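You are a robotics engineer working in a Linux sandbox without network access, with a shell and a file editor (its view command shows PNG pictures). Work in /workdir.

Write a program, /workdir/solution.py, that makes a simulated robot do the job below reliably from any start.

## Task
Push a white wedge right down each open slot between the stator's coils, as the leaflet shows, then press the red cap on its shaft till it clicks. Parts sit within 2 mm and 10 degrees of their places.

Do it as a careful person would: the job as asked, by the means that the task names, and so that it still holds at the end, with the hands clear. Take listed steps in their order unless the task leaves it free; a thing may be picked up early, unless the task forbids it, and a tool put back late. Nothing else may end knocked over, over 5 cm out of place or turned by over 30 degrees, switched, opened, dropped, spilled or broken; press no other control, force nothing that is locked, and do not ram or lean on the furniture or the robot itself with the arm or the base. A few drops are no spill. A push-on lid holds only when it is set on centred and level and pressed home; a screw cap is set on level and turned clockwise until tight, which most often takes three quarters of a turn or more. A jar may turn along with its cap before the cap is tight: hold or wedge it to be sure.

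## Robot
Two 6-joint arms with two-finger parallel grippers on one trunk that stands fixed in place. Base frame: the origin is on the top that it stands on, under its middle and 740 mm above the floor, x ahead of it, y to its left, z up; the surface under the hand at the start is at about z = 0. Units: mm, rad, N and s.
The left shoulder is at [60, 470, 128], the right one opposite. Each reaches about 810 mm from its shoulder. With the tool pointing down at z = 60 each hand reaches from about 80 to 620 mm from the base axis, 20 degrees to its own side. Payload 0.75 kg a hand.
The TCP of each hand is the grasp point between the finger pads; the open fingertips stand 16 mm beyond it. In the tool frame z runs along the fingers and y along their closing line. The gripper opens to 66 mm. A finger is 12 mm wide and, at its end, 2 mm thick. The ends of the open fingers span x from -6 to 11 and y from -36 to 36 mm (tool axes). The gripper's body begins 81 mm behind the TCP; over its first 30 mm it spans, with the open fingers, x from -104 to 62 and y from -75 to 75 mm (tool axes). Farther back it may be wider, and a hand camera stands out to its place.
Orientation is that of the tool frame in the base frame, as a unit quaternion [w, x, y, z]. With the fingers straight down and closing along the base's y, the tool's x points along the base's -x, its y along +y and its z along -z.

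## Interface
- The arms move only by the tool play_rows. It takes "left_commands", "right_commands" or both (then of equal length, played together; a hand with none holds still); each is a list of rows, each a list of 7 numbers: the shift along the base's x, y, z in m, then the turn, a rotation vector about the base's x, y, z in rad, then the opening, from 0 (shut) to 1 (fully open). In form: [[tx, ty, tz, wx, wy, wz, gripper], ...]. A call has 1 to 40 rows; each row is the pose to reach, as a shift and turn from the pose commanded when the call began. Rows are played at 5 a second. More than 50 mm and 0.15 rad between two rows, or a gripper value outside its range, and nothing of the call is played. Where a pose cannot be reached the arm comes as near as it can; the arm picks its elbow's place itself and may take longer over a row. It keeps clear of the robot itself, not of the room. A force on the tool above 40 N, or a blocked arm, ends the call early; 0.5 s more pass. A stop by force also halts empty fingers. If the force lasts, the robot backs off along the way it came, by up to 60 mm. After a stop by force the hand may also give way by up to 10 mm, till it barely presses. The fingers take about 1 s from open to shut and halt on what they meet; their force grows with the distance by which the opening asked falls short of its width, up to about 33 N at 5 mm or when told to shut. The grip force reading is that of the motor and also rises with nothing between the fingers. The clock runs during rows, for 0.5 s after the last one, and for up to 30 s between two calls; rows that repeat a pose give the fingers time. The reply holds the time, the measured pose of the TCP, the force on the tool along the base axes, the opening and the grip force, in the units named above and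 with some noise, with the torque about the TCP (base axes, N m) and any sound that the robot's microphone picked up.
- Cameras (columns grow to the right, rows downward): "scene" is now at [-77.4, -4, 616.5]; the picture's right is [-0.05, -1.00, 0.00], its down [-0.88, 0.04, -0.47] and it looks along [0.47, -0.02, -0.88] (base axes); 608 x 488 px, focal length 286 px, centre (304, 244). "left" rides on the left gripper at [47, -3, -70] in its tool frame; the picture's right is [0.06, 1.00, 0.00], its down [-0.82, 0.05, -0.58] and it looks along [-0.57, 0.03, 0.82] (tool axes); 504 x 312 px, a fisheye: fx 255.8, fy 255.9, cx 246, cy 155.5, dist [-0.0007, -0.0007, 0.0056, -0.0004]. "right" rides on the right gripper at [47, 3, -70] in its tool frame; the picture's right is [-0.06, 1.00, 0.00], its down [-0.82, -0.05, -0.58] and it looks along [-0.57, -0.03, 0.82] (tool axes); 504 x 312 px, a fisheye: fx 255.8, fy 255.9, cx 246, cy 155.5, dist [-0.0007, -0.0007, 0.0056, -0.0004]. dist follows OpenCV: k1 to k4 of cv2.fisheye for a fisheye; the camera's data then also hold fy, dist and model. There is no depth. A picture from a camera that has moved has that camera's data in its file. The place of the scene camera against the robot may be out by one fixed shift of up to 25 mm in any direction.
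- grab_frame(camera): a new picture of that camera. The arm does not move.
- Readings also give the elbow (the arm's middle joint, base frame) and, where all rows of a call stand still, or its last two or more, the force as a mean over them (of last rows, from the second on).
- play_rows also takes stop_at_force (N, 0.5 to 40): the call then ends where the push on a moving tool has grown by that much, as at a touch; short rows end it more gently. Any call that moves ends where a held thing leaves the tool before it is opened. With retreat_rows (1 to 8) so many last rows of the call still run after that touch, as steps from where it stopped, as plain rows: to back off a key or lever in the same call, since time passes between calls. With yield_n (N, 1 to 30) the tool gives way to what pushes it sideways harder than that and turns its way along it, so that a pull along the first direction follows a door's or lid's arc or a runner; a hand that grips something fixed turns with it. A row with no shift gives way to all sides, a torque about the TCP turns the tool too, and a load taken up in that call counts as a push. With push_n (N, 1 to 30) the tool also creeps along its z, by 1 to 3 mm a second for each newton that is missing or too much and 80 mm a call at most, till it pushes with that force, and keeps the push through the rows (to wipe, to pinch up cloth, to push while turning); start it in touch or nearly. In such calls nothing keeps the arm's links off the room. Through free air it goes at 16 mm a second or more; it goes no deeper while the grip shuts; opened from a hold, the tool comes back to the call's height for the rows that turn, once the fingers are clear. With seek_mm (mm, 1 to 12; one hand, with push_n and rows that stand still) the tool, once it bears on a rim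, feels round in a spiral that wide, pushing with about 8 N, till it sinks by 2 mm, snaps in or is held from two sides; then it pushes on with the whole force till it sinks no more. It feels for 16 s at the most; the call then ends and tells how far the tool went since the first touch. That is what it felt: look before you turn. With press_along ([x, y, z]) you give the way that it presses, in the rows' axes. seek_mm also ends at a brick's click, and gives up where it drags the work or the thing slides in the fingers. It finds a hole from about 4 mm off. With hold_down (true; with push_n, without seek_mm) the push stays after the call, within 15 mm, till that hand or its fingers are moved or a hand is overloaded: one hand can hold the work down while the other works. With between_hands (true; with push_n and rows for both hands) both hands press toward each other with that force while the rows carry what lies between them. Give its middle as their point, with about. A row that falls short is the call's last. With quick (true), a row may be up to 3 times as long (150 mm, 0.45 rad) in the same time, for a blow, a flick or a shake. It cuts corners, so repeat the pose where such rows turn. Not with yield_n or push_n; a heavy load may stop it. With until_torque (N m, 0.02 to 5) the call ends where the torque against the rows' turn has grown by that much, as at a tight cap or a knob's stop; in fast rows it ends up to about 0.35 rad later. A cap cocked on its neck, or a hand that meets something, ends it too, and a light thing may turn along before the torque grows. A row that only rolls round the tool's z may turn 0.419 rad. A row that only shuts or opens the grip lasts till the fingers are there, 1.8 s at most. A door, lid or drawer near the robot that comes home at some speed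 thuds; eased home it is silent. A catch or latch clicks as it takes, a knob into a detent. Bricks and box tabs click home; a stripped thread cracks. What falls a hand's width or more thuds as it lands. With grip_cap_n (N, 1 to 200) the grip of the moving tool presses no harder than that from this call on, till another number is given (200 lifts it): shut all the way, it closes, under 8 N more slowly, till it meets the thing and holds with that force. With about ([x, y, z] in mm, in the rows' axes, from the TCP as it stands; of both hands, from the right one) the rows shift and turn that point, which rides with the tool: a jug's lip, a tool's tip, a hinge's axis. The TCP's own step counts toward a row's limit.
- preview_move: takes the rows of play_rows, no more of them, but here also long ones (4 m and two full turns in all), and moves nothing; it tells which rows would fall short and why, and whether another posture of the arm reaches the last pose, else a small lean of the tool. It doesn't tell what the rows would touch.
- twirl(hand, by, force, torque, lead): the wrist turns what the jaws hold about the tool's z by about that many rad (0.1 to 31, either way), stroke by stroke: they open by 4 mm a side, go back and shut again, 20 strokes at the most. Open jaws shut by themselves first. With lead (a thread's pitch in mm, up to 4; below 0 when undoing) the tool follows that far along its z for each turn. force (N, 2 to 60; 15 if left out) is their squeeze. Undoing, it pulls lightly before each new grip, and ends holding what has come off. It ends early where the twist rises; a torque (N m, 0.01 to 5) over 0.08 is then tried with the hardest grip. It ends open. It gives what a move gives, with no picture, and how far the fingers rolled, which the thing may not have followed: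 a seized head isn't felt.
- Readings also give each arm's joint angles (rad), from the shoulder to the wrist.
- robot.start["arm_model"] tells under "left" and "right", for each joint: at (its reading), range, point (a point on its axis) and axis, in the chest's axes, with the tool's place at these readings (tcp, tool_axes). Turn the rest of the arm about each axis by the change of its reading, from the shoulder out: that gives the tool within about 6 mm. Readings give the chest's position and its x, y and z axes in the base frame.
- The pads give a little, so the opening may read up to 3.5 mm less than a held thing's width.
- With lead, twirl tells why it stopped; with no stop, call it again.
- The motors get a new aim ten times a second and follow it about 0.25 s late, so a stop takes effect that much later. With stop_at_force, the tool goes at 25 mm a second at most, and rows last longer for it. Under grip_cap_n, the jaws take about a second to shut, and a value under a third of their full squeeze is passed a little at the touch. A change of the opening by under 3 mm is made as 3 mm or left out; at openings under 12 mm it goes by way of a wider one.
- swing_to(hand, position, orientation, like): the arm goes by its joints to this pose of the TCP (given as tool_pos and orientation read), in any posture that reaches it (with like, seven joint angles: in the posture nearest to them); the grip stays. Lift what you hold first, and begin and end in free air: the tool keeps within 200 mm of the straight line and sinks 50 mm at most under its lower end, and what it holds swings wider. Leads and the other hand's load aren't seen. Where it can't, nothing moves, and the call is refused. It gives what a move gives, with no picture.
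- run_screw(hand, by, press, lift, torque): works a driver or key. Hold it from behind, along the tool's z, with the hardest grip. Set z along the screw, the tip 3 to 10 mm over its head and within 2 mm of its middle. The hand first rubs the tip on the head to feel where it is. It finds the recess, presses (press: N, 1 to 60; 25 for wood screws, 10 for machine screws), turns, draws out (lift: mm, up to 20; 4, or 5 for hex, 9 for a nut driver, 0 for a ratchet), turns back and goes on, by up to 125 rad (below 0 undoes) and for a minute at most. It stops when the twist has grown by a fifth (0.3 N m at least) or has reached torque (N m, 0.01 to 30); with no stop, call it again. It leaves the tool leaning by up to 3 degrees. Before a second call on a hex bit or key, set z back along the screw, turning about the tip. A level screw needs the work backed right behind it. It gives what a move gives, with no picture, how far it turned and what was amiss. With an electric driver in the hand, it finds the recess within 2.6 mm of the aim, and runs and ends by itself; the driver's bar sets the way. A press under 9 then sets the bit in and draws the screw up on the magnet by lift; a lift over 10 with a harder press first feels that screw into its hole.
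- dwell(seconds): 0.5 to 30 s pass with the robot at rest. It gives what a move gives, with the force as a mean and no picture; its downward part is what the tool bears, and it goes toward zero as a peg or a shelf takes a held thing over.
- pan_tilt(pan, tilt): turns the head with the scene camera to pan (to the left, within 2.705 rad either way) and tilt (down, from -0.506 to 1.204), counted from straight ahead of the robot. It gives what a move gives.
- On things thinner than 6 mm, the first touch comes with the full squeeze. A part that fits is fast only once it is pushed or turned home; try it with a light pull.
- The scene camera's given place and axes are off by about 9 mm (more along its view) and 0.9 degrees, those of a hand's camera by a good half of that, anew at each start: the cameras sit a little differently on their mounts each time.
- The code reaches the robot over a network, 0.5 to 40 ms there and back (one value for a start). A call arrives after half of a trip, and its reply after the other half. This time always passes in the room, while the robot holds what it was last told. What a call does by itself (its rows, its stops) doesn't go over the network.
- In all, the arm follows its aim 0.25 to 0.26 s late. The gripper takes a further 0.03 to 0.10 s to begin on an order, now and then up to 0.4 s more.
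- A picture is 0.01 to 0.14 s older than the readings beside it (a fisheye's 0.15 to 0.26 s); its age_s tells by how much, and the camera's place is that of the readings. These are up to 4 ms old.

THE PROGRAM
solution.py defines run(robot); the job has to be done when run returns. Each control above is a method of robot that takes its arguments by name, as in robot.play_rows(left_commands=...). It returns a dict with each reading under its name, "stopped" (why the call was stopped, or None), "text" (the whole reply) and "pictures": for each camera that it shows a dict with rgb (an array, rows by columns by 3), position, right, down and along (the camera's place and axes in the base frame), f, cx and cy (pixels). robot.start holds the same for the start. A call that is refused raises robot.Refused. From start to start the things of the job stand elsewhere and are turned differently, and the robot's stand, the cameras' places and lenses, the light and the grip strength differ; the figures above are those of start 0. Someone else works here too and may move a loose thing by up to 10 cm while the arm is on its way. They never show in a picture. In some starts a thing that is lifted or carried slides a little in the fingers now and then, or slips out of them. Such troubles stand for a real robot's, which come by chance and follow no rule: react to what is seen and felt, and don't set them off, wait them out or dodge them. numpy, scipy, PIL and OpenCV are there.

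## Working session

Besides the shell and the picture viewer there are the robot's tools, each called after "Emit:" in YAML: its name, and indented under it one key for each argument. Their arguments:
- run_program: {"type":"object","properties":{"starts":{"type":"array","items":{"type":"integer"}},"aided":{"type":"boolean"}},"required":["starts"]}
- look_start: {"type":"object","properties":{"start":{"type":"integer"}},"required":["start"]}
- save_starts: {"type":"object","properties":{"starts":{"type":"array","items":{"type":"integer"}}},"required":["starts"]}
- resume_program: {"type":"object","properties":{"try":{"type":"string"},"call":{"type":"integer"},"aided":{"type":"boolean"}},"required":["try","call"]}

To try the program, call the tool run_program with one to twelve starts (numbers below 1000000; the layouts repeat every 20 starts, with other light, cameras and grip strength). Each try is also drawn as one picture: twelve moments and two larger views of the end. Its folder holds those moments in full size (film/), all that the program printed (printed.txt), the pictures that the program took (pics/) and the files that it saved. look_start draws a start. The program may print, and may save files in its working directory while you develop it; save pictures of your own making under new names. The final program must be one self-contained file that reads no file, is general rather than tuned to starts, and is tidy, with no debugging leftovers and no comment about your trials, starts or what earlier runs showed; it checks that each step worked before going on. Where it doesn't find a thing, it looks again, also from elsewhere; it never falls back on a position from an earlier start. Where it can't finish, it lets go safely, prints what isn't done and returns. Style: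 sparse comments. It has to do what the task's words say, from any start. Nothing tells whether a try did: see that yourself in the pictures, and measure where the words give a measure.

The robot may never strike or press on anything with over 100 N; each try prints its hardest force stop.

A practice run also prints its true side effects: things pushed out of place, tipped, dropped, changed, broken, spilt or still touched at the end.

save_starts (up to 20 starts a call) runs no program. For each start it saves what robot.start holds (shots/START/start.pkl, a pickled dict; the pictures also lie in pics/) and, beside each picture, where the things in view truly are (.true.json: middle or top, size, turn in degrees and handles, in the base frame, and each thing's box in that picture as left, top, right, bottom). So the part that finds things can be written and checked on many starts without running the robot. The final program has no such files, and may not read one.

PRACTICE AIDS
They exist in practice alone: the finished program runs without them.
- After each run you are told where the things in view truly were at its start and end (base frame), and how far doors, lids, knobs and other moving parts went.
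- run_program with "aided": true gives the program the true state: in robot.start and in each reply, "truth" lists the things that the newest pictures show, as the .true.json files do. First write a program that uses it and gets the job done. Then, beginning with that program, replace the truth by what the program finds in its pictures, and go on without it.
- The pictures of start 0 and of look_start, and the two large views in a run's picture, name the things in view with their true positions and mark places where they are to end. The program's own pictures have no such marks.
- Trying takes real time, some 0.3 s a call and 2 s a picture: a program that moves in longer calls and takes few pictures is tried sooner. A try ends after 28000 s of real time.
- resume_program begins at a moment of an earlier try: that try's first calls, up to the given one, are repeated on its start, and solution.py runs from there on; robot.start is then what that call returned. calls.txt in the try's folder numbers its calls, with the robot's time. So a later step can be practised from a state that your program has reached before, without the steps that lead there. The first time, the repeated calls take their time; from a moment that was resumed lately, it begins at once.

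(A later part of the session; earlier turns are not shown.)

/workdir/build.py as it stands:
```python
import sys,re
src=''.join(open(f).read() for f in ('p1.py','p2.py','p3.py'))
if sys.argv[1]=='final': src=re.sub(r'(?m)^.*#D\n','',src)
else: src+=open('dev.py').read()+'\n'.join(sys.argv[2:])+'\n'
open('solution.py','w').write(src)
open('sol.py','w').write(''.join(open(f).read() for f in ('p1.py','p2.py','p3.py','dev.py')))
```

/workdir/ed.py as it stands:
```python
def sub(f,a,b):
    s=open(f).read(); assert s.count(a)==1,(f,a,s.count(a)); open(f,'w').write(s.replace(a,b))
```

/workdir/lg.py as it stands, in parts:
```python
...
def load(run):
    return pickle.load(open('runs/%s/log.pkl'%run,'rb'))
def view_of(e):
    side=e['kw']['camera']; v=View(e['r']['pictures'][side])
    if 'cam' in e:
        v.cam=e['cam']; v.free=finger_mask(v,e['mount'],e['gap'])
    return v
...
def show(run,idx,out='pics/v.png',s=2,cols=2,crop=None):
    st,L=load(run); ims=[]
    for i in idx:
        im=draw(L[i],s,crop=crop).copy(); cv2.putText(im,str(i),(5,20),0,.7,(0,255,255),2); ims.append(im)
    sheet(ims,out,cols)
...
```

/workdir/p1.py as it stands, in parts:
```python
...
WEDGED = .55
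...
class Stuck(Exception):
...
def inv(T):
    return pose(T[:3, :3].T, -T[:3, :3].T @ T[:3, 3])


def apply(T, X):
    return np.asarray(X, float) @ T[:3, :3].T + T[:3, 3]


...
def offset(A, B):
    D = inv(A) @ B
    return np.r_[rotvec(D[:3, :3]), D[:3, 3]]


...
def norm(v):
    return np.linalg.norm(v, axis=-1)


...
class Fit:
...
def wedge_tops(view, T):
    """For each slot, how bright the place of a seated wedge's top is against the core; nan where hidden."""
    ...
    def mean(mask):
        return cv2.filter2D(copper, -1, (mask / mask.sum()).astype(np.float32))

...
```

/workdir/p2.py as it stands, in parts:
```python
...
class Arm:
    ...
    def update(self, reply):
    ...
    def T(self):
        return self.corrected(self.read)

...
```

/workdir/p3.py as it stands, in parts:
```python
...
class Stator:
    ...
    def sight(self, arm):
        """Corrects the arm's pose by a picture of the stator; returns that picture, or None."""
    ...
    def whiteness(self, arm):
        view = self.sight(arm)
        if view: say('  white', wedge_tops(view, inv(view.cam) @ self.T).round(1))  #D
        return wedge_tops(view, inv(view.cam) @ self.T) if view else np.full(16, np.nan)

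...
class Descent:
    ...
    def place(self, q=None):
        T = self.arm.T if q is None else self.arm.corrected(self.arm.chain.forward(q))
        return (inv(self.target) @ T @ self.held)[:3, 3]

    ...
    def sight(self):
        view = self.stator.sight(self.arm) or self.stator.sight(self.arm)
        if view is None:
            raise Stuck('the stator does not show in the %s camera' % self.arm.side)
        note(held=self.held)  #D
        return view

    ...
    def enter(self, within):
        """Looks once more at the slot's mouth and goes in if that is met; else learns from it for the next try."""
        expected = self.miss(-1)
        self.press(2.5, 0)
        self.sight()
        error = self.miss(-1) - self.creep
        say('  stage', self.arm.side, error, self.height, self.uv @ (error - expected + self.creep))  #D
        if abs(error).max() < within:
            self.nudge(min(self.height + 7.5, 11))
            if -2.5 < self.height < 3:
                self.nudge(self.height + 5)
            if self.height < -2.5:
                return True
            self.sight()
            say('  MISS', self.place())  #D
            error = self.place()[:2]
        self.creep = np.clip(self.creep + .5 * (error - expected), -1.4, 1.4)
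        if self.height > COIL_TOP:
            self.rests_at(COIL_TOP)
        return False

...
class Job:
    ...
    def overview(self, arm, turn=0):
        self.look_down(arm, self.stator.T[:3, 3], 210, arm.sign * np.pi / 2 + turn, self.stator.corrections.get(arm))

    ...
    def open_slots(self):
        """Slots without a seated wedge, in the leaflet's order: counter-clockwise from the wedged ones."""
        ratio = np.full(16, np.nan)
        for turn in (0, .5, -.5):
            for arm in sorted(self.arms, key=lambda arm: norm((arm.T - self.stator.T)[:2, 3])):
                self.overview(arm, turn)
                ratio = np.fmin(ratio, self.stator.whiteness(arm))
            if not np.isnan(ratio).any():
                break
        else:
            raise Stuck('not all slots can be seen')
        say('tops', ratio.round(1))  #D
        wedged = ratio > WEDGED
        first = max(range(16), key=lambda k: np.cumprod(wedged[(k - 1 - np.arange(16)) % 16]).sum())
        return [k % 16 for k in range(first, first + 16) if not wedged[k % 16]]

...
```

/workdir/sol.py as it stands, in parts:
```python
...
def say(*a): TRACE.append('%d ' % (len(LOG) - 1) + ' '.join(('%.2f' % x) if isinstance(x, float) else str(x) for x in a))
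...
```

```bash
cd /workdir && cat > t28.py <<'E'
from lg import *
import glob,sys
A=[]
for d in sorted(sum((glob.glob('runs/%s_*'%a) for a in sys.argv[1:]),[])):
    st,L=load(d[5:]); last=None
    for i,e in enumerate(L):
        if e.get('call')!='grab_frame': continue
        if 'S' not in e: last=None; continue
        T0=e['cam']@inv(e['mount']); T1=e['S']@inv(e['mount']@e['fit']['T'])
        if last is not None and last[0]==e['side'] and norm((T0-last[1])[:3,3])<25:
            j=apply(T1,[3,0,30])-apply(T0,[3,0,30]); A.append([*j,np.degrees(norm(offset(T0,T1)[:3])),e['fit']['count'],e['fit']['share']])
            if abs(j).max()>1.5: print(d[5:],i,e['who'][3],np.array(A[-1]))
        last=e['side'],T1
A=np.array(A); print(len(A),A.mean(0),A.std(0),np.percentile(A[:,4],[0,1,5,50]),np.percentile(A[:,5],[0,1,5,50]))
E
python3 t28.py 026 027; python3 -c "
from lg import *
show('027_start63',[64,67,70,74],s=2,cols=2)"
```

```text
026_start42 36 push_home [-1.47  0.55 -2.5   0.55 91.    0.86]
026_start42 384 line_up [ -0.45   0.08   1.88   0.11 120.     0.87]
026_start42 386 push_home [  0.51   0.06  -2.28   0.25 107.     0.86]
026_start43 71 push_home [-2.61  0.46 -0.29  0.62 87.    0.81]
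026_start43 194 start_wedge [  0.06  -0.1    1.86   0.47 102.     0.84]
026_start43 199 push_home [-0.16  0.03 -1.81  0.51 97.    0.74]
026_start43 273 push_home [-0.04 -0.22 -1.51  0.21 81.    0.79]
026_start43 300 push_home [ 0.48  0.    3.95  0.53 86.    0.81]
026_start43 302 push_home [-0.1  -0.14 -4.3   0.4  83.    0.81]
026_start43 315 line_up [ -0.6    0.65   1.94   0.35 102.     0.82]
026_start43 317 enter [ 0.71 -0.91 -1.85  0.33 97.    0.84]
026_start43 396 push_home [-0.32  0.06  1.59  0.15 97.    0.89]
026_start43 398 push_home [ 0.16 -0.15 -1.7   0.13 88.    0.85]
026_start50 38 push_home [ 0.07 -0.08  1.65  0.38 77.    0.79]
026_start50 40 push_home [ 0.09  0.32 -1.68  0.3  73.    0.78]
026_start50 338 line_up [-1.29  0.46 -3.94  0.31 79.    0.71]
026_start51 236 line_up [  0.07  -0.17  -2.45   0.41 107.     0.81]
026_start51 243 line_up [  0.27  -0.44  -1.6    0.43 108.     0.81]
026_start51 355 enter [ -0.14   0.04  -1.92   0.12 115.     0.86]
026_start52 274 enter [  0.74  -0.29  -2.     0.25 105.     0.77]
026_start52 435 line_up [ -1.52   0.74   1.72   0.25 180.     0.81]
026_start52 459 start_cap [  0.    -0.16  -1.58   0.14 157.     0.77]
026_start54 27 line_up [ -0.54   0.11  -1.6    0.26 109.     0.81]
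026_start54 84 enter [  0.76   0.45  -1.51   0.23 103.     0.8 ]
026_start54 88 line_up [-0.46 -0.31  1.59  0.32 89.    0.67]
026_start54 101 line_up [ -0.1   -0.44   1.51   0.42 101.     0.75]
026_start54 103 enter [ 0.43  0.31 -2.11  0.28 92.    0.74]
026_start54 131 line_up [ -0.56  -0.12   1.82   0.36 105.     0.79]
026_start54 174 push_home [ 0.02 -0.02  2.41  0.3  84.    0.77]
026_start54 176 push_home [ 0.01  0.25 -2.43  0.29 84.    0.79]
026_start54 212 push_home [ 0.5  -0.41  2.7   0.47 86.    0.77]
026_start54 214 push_home [-0.35  0.52 -2.76  0.53 83.    0.76]
026_start54 266 line_up [ -0.37   0.16   2.1    0.33 113.     0.85]
026_start54 270 enter [  0.14  -0.3   -2.29   0.31 111.     0.88]
026_start54 324 line_up [ -0.47   0.7   -1.54   0.74 112.     0.82]
026_start56 33 enter [ 0.33 -0.11 -1.64  0.17 85.    0.79]
026_start56 111 push_home [-0.29 -0.32  1.77  0.37 73.    0.8 ]
026_start56 113 push_home [ 0.2  -0.01 -2.17  0.24 66.    0.77]
026_start56 115 wedge_slot [-0.48  1.82 -0.16  0.3  78.    0.79]
026_start56 250 line_up [  0.09  -0.27   2.3    0.43 115.     0.87]
026_start56 257 line_up [  0.61   0.55  -2.68   0.49 101.     0.8 ]
026_start56 302 line_up [ -0.79  -0.34   1.97   0.45 108.     0.82]
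026_start56 308 line_up [  0.99   0.31  -1.94   0.2  104.     0.79]
026_start56 321 line_up [ -0.73  -0.4    1.94   0.28 109.     0.83]
026_start56 323 line_up [  0.28   0.52  -1.74   0.25 104.     0.78]
026_start56 325 line_up [ -0.23  -0.16   1.96   0.31 107.     0.82]
026_start56 353 line_up [  0.19   0.09  -2.11   0.22 117.     0.85]
026_start56 355 line_up [  0.03   0.05   2.3    0.25 109.     0.8 ]
026_start56 357 enter [ 0.23  0.25 -2.01  0.29 97.    0.8 ]
026_start56 363 enter [  0.33   0.    -2.15   0.37 110.     0.8 ]
026_start59 40 push_home [ 0.33 -0.45  3.91  0.45 87.    0.78]
026_start59 42 push_home [-0.33  0.45 -4.16  0.48 78.    0.74]
026_start59 75 enter [  0.55  -0.02  -1.6    0.15 100.     0.76]
026_start59 129 line_up [ -0.54  -0.54   2.49   0.32 113.     0.82]
026_start59 133 line_up [ 0.18  0.09 -2.14  0.28 95.    0.71]
026_start59 170 enter [  0.89   0.43  -1.98   0.26 104.     0.78]
026_start59 266 line_up [ -0.36   0.58   1.57   0.26 100.     0.79]
026_start59 302 enter [ 0.52 -0.83 -1.63  0.34 99.    0.8 ]
026_start59 358 enter [ 1.3   0.64  3.35  0.69 99.    0.8 ]
026_start59 360 start_wedge [ -0.59  -1.06  -4.69   0.7  104.     0.83]
026_start75 215 line_up [ -0.86   0.49   1.82   0.31 120.     0.86]
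027_start53 80 wedge_slot [-0.17  0.38 -1.51  0.15 95.    0.81]
027_start53 202 enter [ 0.47  0.15 -1.56  0.21 85.    0.75]
027_start53 213 push_home [ 0.13 -0.21  2.78  0.2  72.    0.71]
027_start53 215 push_home [ 0.04  0.37 -2.32  0.36 67.    0.73]
027_start56 28 line_up [-1.31 -0.1  -2.45  0.36 86.    0.76]
027_start56 32 line_up [ 0.18 -0.71  3.29  0.49 97.    0.81]
027_start56 40 enter [ 0.42  0.37 -1.72  0.22 85.    0.79]
027_start56 152 line_up [-0.71 -0.35  2.05  0.52 89.    0.82]
027_start56 156 enter [ 0.14  0.35 -1.72  0.4  80.    0.81]
027_start56 203 start_wedge [-0.42  0.52 -2.68  0.29 85.    0.84]
027_start56 244 push_home [ 0.78 -0.88  3.18  0.69 97.    0.85]
027_start56 271 line_up [-1.58  0.33  0.07  0.23 85.    0.76]
027_start57 64 line_up [ -1.55  -0.73   1.49   0.15 102.     0.82]
027_start57 68 enter [ 0.86  0.39 -2.17  0.34 97.    0.87]
027_start57 193 push_home [-0.22 -0.06  2.34  0.33 79.    0.86]
027_start57 195 push_home [-0.12  0.31 -2.4   0.37 72.    0.85]
027_start57 220 enter [ 1.2  -0.14 -1.57  0.29 90.    0.78]
027_start57 257 line_up [ -0.37  -0.06   1.68   0.19 105.     0.87]
027_start57 334 start_wedge [ 0.12  0.1  -2.97  0.38 88.    0.86]
027_start57 406 line_up [  0.66  -0.08  -1.75   0.4  172.     0.88]
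027_start57 411 line_up [  0.74  -0.37   1.64   0.11 165.     0.83]
027_start57 429 click_cap [  1.83  -0.67  -1.38   0.29 144.     0.88]
027_start58 181 line_up [ -0.76  -0.28   1.76   0.3  103.     0.92]
027_start58 183 push_home [ 0.88  0.6  -1.86  0.36 76.    0.84]
027_start58 205 enter [  0.33  -0.29  -1.56   0.25 106.     0.82]
027_start58 344 push_home [ 0.58 -0.31 -1.84  0.31 87.    0.81]
027_start60 128 line_up [-0.48 -0.3   1.91  0.4  97.    0.74]
027_start60 132 line_up [ 0.26  0.08 -1.76  0.32 98.    0.76]
027_start60 204 enter [ 0.81  0.2  -1.69  0.31 94.    0.78]
027_start61 91 enter [ 0.67  0.42 -1.51  0.17 98.    0.87]
027_start62 35 push_home [-1.82  0.4  -2.42  0.51 87.    0.75]
027_start62 219 line_up [-1.2   1.11  3.04  0.53 88.    0.7 ]
027_start62 226 line_up [-0.15 -0.27 -2.45  0.48 99.    0.8 ]
027_start62 230 line_up [ 0.12  0.03  1.62  0.25 96.    0.74]
027_start62 232 line_up [ 0.42  0.32  1.94  0.44 96.    0.76]
027_start62 234 line_up [-0.27 -0.43 -3.5   0.65 93.    0.73]
027_start62 265 line_up [ 0.54 -0.31 -1.83  0.26 80.    0.68]
027_start62 270 enter [ 0.68 -0.05 -2.07  0.23 89.    0.8 ]
027_start62 355 line_up [-0.78  1.01  2.69  0.17 88.    0.7 ]
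027_start62 381 line_up [-0.61  0.89  1.68  0.35 98.    0.82]
027_start62 401 line_up [ -0.91   0.97   3.21   0.2  109.     0.88]
027_start62 404 line_up [ 0.66 -0.36 -1.66  0.1  99.    0.84]
027_start62 410 line_up [ 0.21  0.4  -1.95  0.3  88.    0.73]
027_start62 423 enter [ 0.62 -0.54 -1.71  0.22 91.    0.81]
027_start62 459 line_up [ -1.15   1.18   2.     0.49 138.     0.72]
027_start62 505 click_cap [  0.67   0.65  -1.81   0.22 145.     0.79]
027_start63 67 enter [ 0.8  -0.44  3.86  0.85 90.    0.84]
027_start63 70 enter [-0.25  0.62 -4.69  0.79 86.    0.84]
027_start63 115 start_wedge [ 0.06 -0.45  1.83  0.2  77.    0.82]
027_start63 120 push_home [-0.12  0.51 -2.11  0.23 79.    0.82]
027_start63 169 line_up [-0.67 -0.64  2.16  0.46 94.    0.86]
027_start63 172 line_up [ 0.06  0.55 -1.64  0.42 86.    0.79]
027_start63 174 enter [ 1.48 -0.99  3.12  0.72 90.    0.83]
027_start63 177 enter [-0.92  0.71 -2.95  0.53 86.    0.85]
027_start63 214 line_up [-0.51 -0.78 -1.78  0.22 84.    0.83]
027_start63 297 push_home [-0.14 -0.   -1.6   0.19 91.    0.79]
027_start64 75 push_home [-0.02 -0.39  3.76  0.41 76.    0.72]
027_start64 77 push_home [-0.12  0.22 -3.54  0.48 83.    0.8 ]
027_start64 127 line_up [-0.9  -0.43  1.7   0.25 97.    0.76]
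027_start64 130 line_up [  0.53  -0.1   -1.64   0.09 101.     0.8 ]
027_start64 302 line_up [ -0.19   0.3    1.93   0.27 112.     0.82]
027_start64 304 enter [ 0.8  -0.49 -2.06  0.25 98.    0.78]
027_start64 315 push_home [-0.38  0.22  2.36  0.05 88.    0.81]
027_start64 317 push_home [ 0.05 -0.   -1.77  0.19 87.    0.83]
027_start64 331 line_up [ -0.35   0.85   1.54   0.32 114.     0.83]
027_start69 167 push_home [ 0.18  1.9   0.13  1.74 84.    0.75]
027_start76 33 line_up [-1.9  -0.92  0.73  0.38 93.    0.77]
027_start76 46 enter [ 0.75 -1.05  3.47  0.79 81.    0.79]
027_start76 48 start_wedge [-0.19  1.41 -4.23  0.85 95.    0.87]
027_start76 51 line_up [-0.9  -0.53  1.71  0.24 91.    0.78]
027_start76 109 line_up [-0.78 -0.42  2.44  0.3  82.    0.77]
027_start76 111 push_home [ 0.52  0.12 -2.64  0.19 66.    0.75]
027_start76 208 line_up [-0.69 -0.85  1.78  0.23 79.    0.8 ]
027_start76 230 line_up [ 0.3  -0.12 -1.89  0.23 96.    0.82]
027_start76 232 enter [ 0.74  0.14 -1.68  0.13 90.    0.85]
027_start76 270 push_home [ 0.31 -1.35  4.26  1.13 73.    0.73]
027_start76 286 push_home [-0.04 -0.1  -1.55  0.72 69.    0.85]
027_start76 358 push_home [ 0.1  -0.24  1.58  0.51 78.    0.8 ]
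027_start76 488 enter [ 0.58 -0.6  -1.64  0.19 93.    0.82]
027_start96 50 push_home [-0.01 -0.1   4.4   0.42 66.    0.76]
027_start96 52 push_home [-0.21  0.07 -4.7   0.24 56.    0.75]
027_start96 141 line_up [-0.67 -0.32  1.85  0.32 83.    0.76]
027_start96 143 enter [ 0.74 -0.05 -1.92  0.27 77.    0.76]
027_start96 191 push_home [-0.21 -0.27  2.13  0.23 72.    0.79]
027_start96 193 push_home [ 0.    0.12 -2.45  0.3  63.    0.75]
027_start96 216 line_up [  0.21   0.38  -1.5    0.3  101.     0.81]
027_start96 220 enter [ 0.32  0.33 -1.95  0.2  80.    0.74]
027_start96 241 line_up [-0.6  -0.48  2.02  0.41 81.    0.77]
027_start96 243 push_home [ 0.32  0.12 -2.59  0.2  55.    0.71]
2225 [-0.01 -0.   -0.06  0.22 96.94  0.8 ] [ 0.4   0.3   0.8   0.14 19.58  0.05] [55. 63. 70. 96.] [0.58 0.68 0.72 0.81]Traceback (most recent call last):
  File "<string>", line 3, in <module>
    show('027_start63',[64,67,70,74],s=2,cols=2)
    ~~~~^^^^^^^^^^^^^^^^^^^^^^^^^^^^^^^^^^^^^^^^
  File "/workdir/lg.py", line 28, in show
    im=draw(L[i],s,crop=crop).copy(); cv2.putText(im,str(i),(5,20),0,.7,(0,255,255),2); ims.append(im)
       ~~~~^^^^^^^^^^^^^^^^^^
  File "/workdir/lg.py", line 11, in draw
    v=view_of(e); im=cv2.resize(v.rgb.astype(np.uint8)[...,::-1].copy(),None,fx=s,fy=s,interpolation=cv2.INTER_CUBIC)
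  File "/workdir/lg.py", line 6, in view_of
    side=e['kw']['camera']; v=View(e['r']['pictures'][side])
         ~~~~~~~^^^^^^^^^^
KeyError: 'camera'
```

View /workdir/pics/v.png

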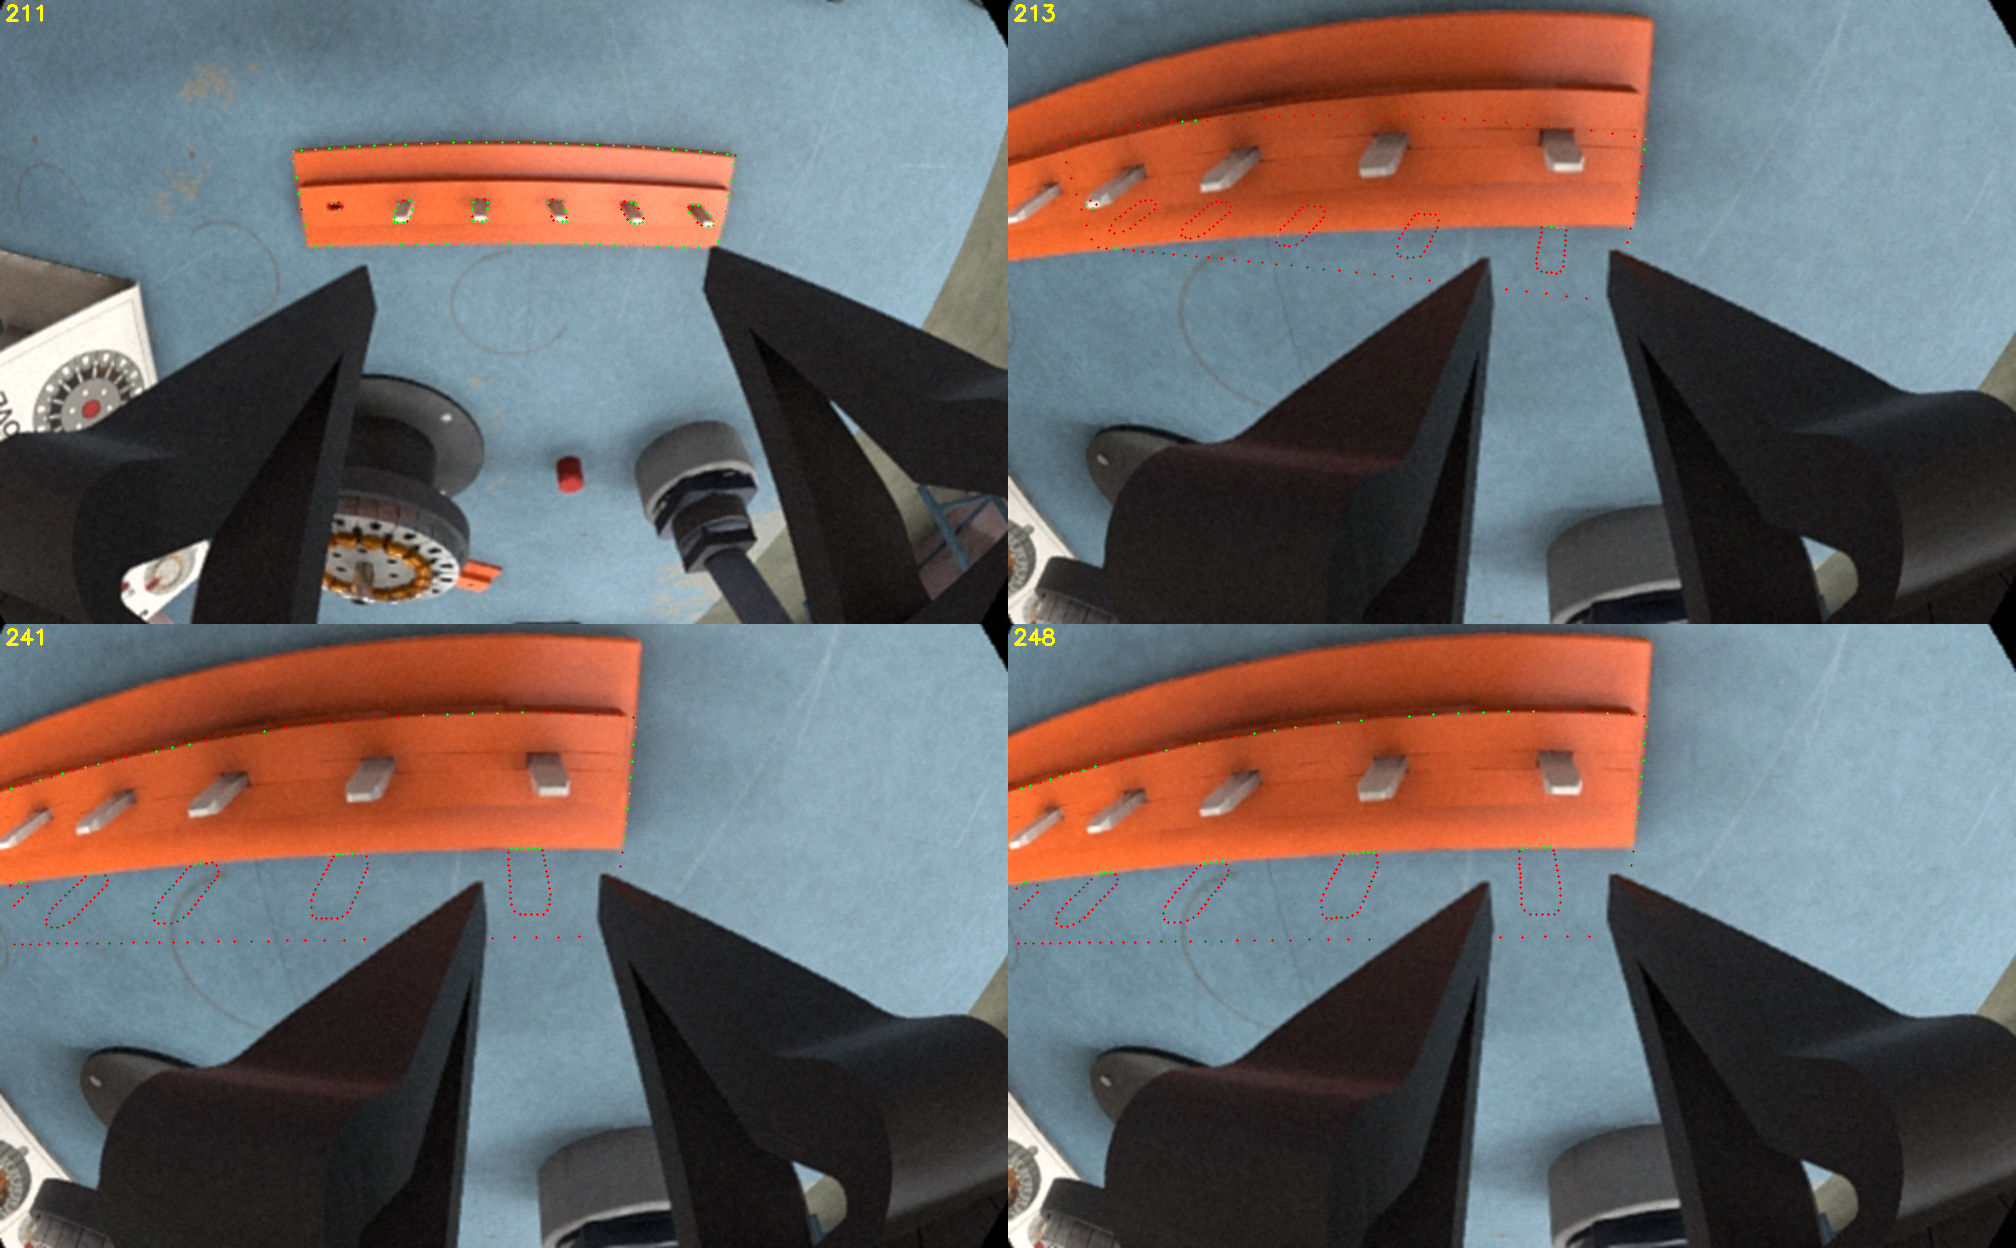

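```bash
cd /workdir && cat > t29.py <<'E'
import glob,re,sys,numpy as np
np.set_printoptions(suppress=True,precision=2,linewidth=170)
from collections import Counter
C=Counter()
for d in sorted(sum((glob.glob('runs/%s_*'%a) for a in sys.argv[1:]),[])):
    try: T=open(d+'/trace.txt').read().split('\n')
    except: continue
    for i,l in enumerate(T):
        if ' tops ' in l:
            v=np.array(l.split('[')[1].strip(' ]').split(),float); C.update(v.tolist())
            if ((v>.35)&(v<.85)).any(): print(d[5:],l)
print(sorted(C.items()))
E
python3 t29.py 022 024 025 026 027; python3 -c "
from lg import *
st,L=load('027_start96')
idx=[i for i in list(range(4,11))+list(range(404,413)) if L[i]['call']=='grab_frame' and 'open_slots' in L[i]['who']]
print(idx)
for i in idx: print(i,wedge_tops(view_of(L[i]),L[i]['fit']['T']).round(1))
show('027_start96',idx,s=4,cols=2,crop=(130,10,370,190))"
```

```text
022_start36 352 tops [1.5 2.  1.7 1.6 1.5 1.4 1.5 1.6 1.1 1.3 1.4 1.2 1.7 0.6 0.1 1.5]
025_start40 356 tops [1.4 1.6 1.8 1.7 1.8 1.2 1.4 0.8 1.  1.1 1.  1.1 1.7 1.5 1.4 1.4]
025_start44 285 tops [1.2 1.8 1.7 1.9 2.  2.1 2.  1.9 0.8 1.  0.  0.1 0.  0.1 1.4 1.4]
025_start44 443 tops [1.2 1.8 1.7 1.7 1.8 1.7 1.9 1.9 0.8 1.  1.  1.2 1.3 1.4 1.4 1.3]
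027_start96 10 tops [1.5 1.4 1.7 0.1 0.  0.  0.1 0.4 0.3 0.  0.  0.  0.  0.  1.8 1.8]
027_start96 96 tops [1.4 1.5 1.8 2.1 2.2 0.  0.2 0.3 0.4 0.  0.  0.  0.  0.  2.  2. ]
027_start96 412 tops [1.3 1.6 1.8 2.  2.  2.3 2.2 2.  0.7 1.2 1.4 1.7 2.1 1.8 2.  1.7]
[(0.0, 414), (0.1, 292), (0.2, 47), (0.3, 12), (0.4, 2), (0.6, 1), (0.7, 1), (0.8, 3), (0.9, 46), (1.0, 120), (1.1, 100), (1.2, 79), (1.3, 81), (1.4, 129), (1.5, 192), (1.6, 152), (1.7, 155), (1.8, 88), (1.9, 42), (2.0, 29), (2.1, 20), (2.2, 7), (2.3, 4)]
[7, 10, 409, 412]
7 [1.5 1.4 nan nan nan nan nan nan 0.3 0.  0.  0.  0.  0.  1.8 1.8]
10 [1.7 2.  1.7 0.1 0.  0.  0.1 0.4 0.5 0.6 nan nan nan nan nan nan]
409 [1.3 1.6 nan nan nan nan nan nan 0.7 1.2 1.4 1.7 2.1 1.8 2.  1.7]
412 [1.9 1.6 1.8 2.  2.  2.3 2.2 2.  nan nan nan nan nan nan nan nan]
```

View /workdir/pics/v.png

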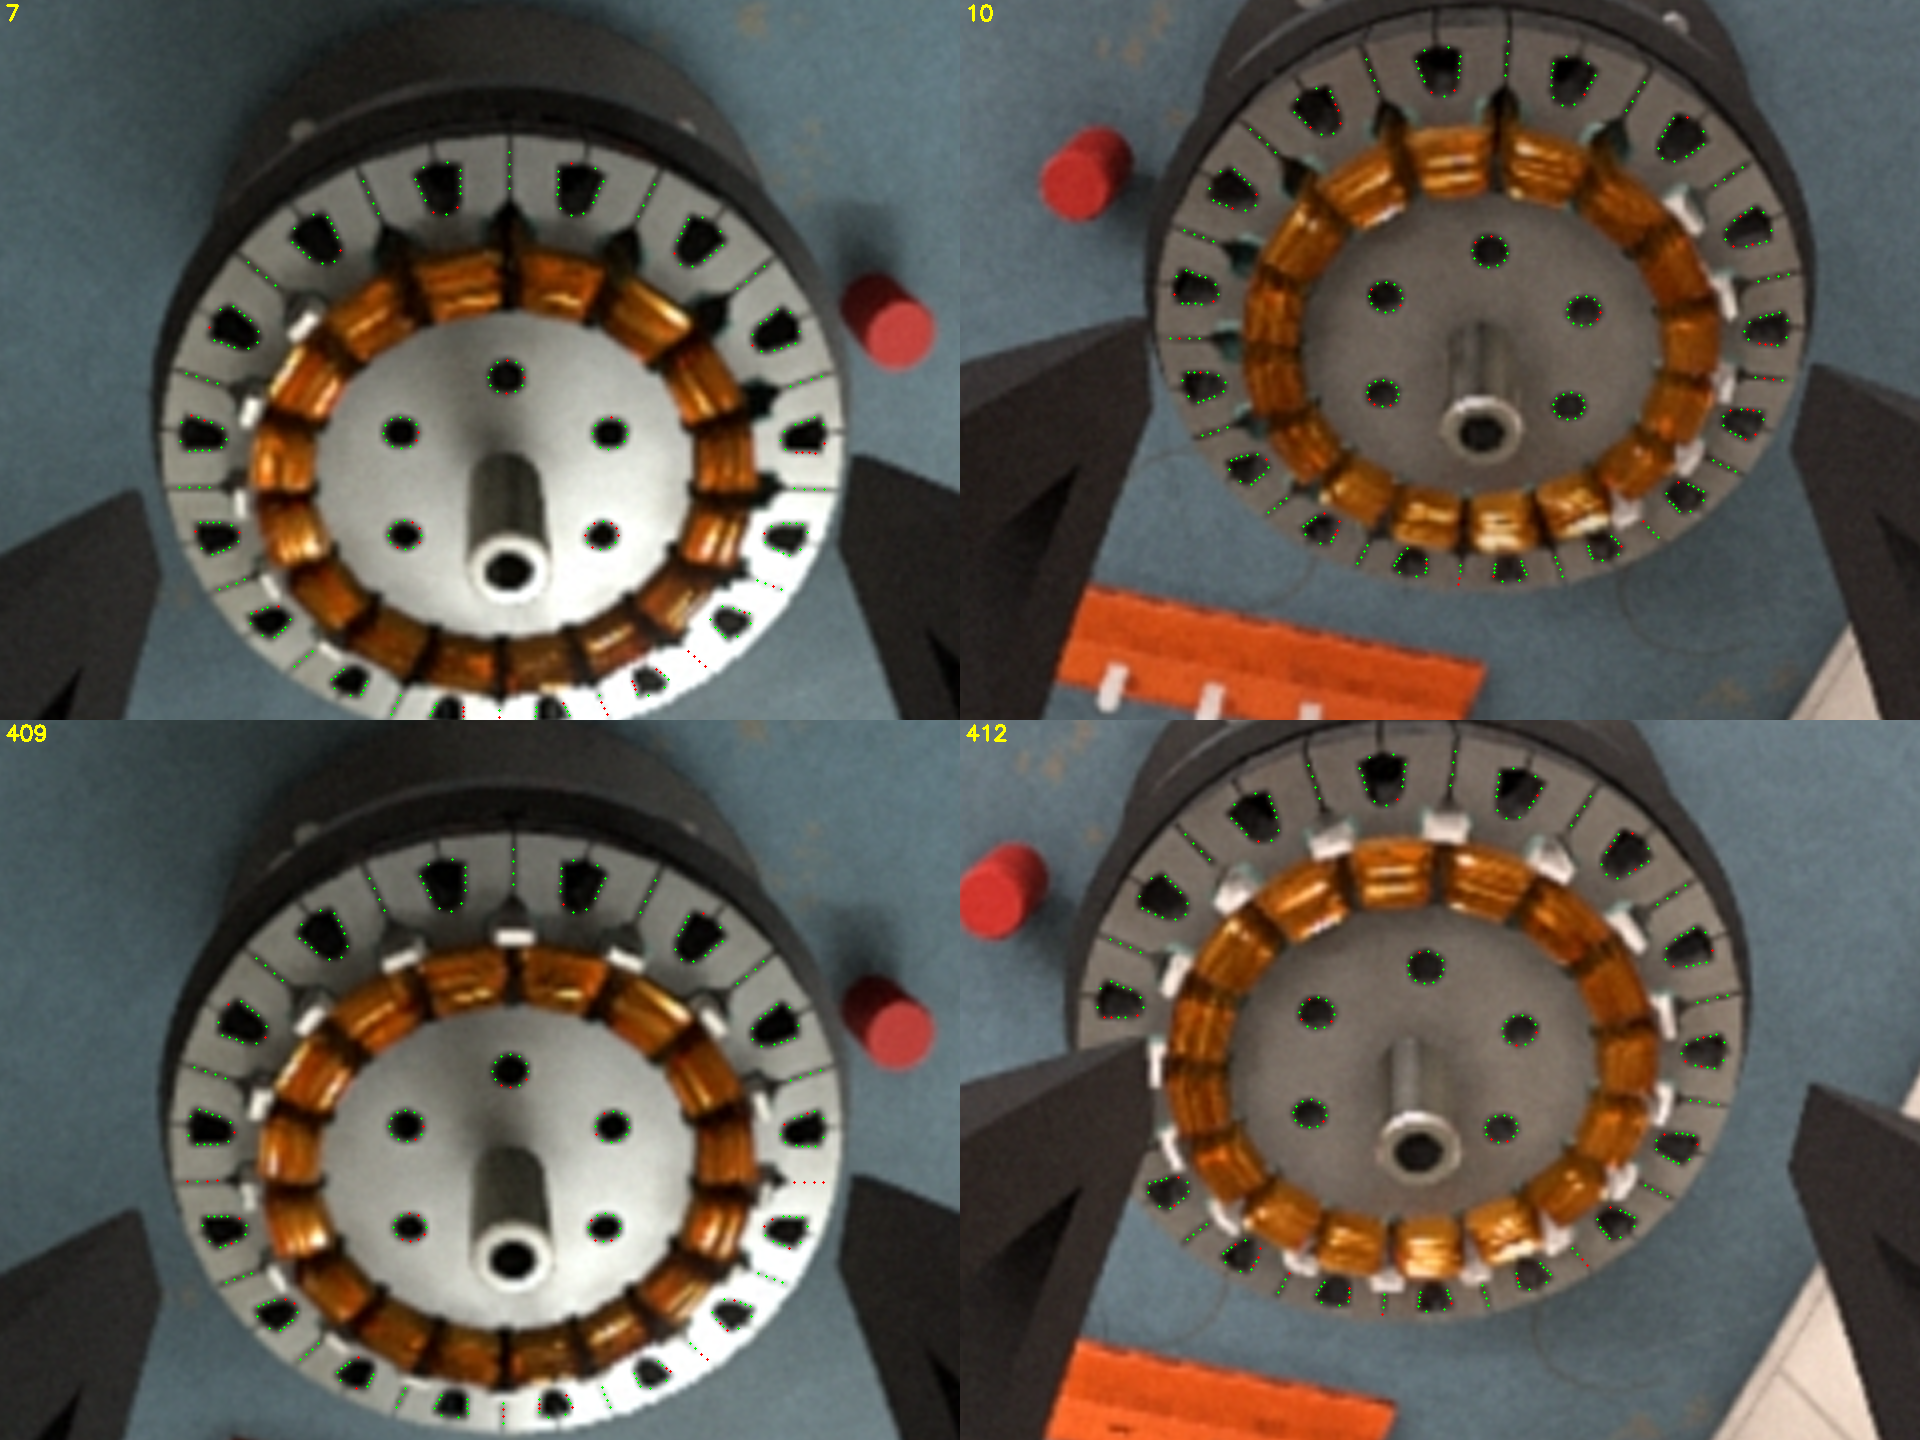

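```bash
cd /workdir && cat > e3.py <<'E'
from ed import sub
sub('p3.py','''        ratio = np.full(16, np.nan)
        for turn in (0, .5, -.5):
            for arm in sorted(self.arms, key=lambda arm: norm((arm.T - self.stator.T)[:2, 3])):
                self.overview(arm, turn)
                ratio = np.fmin(ratio, self.stator.whiteness(arm))
            if not np.isnan(ratio).any():
                break
        else:
            raise Stuck('not all slots can be seen')
''','''        looks = []
        for turn in (0, .5, -.5):
            for arm in sorted(self.arms, key=lambda arm: norm((arm.T - self.stator.T)[:2, 3])):
                self.overview(arm, turn)
                looks.append(self.stator.whiteness(arm))
            ratio = np.ma.median(np.ma.masked_invalid(looks), 0).filled(np.nan)
            if np.all(abs(ratio - WEDGED) > .22):
                break
        if np.isnan(ratio).any():
            raise Stuck('not all slots can be seen')
''')
sub('p3.py','''            if self.height < -2.5:
                return True
            self.sight()
            say('  MISS', self.place())  #D
''','''            if self.height > -2.5:
                self.sight()
            if self.height < -2.5:
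                return True
            say('  MISS', self.place())  #D
''')
E
python3 e3.py; cat > t30.py <<'E'
import glob,re,sys,numpy as np
from collections import Counter
O=Counter();W=Counter();amb=0;n=0
for d in sorted(sum((glob.glob('runs/%s_*'%a) for a in sys.argv[1:]),[])):
    try: T=open(d+'/trace.txt').read().split('\n')
    except: continue
    f=lambda l:np.array(l.split('[')[1].strip(' ]').split(),float)
    for i,l in enumerate(T):
        if ' tops ' in l and ' white ' in T[i-1] and ' white ' in T[i-2]:
            v=f(l); looks=[f(T[i-1]),f(T[i-2])]
            r=np.ma.median(np.ma.masked_invalid(looks), 0).filled(np.nan)
            O.update(r[v<.55].round(1).tolist()); W.update(r[v>.55].round(1).tolist()); n+=1; amb+=not np.all(abs(r-.55)>.22)
print(sorted(O.items()),sorted(W.items())[:5],amb,n)
E
python3 t30.py 024 025 026 027; python3 build.py dev LIMIT=16
```

```text
[(0.0, 257), (0.1, 195), (0.2, 89), (0.3, 12), (0.4, 7)] [(0.7, 1), (0.9, 14), (1.0, 63), (1.1, 60), (1.2, 66)] 7 89
```

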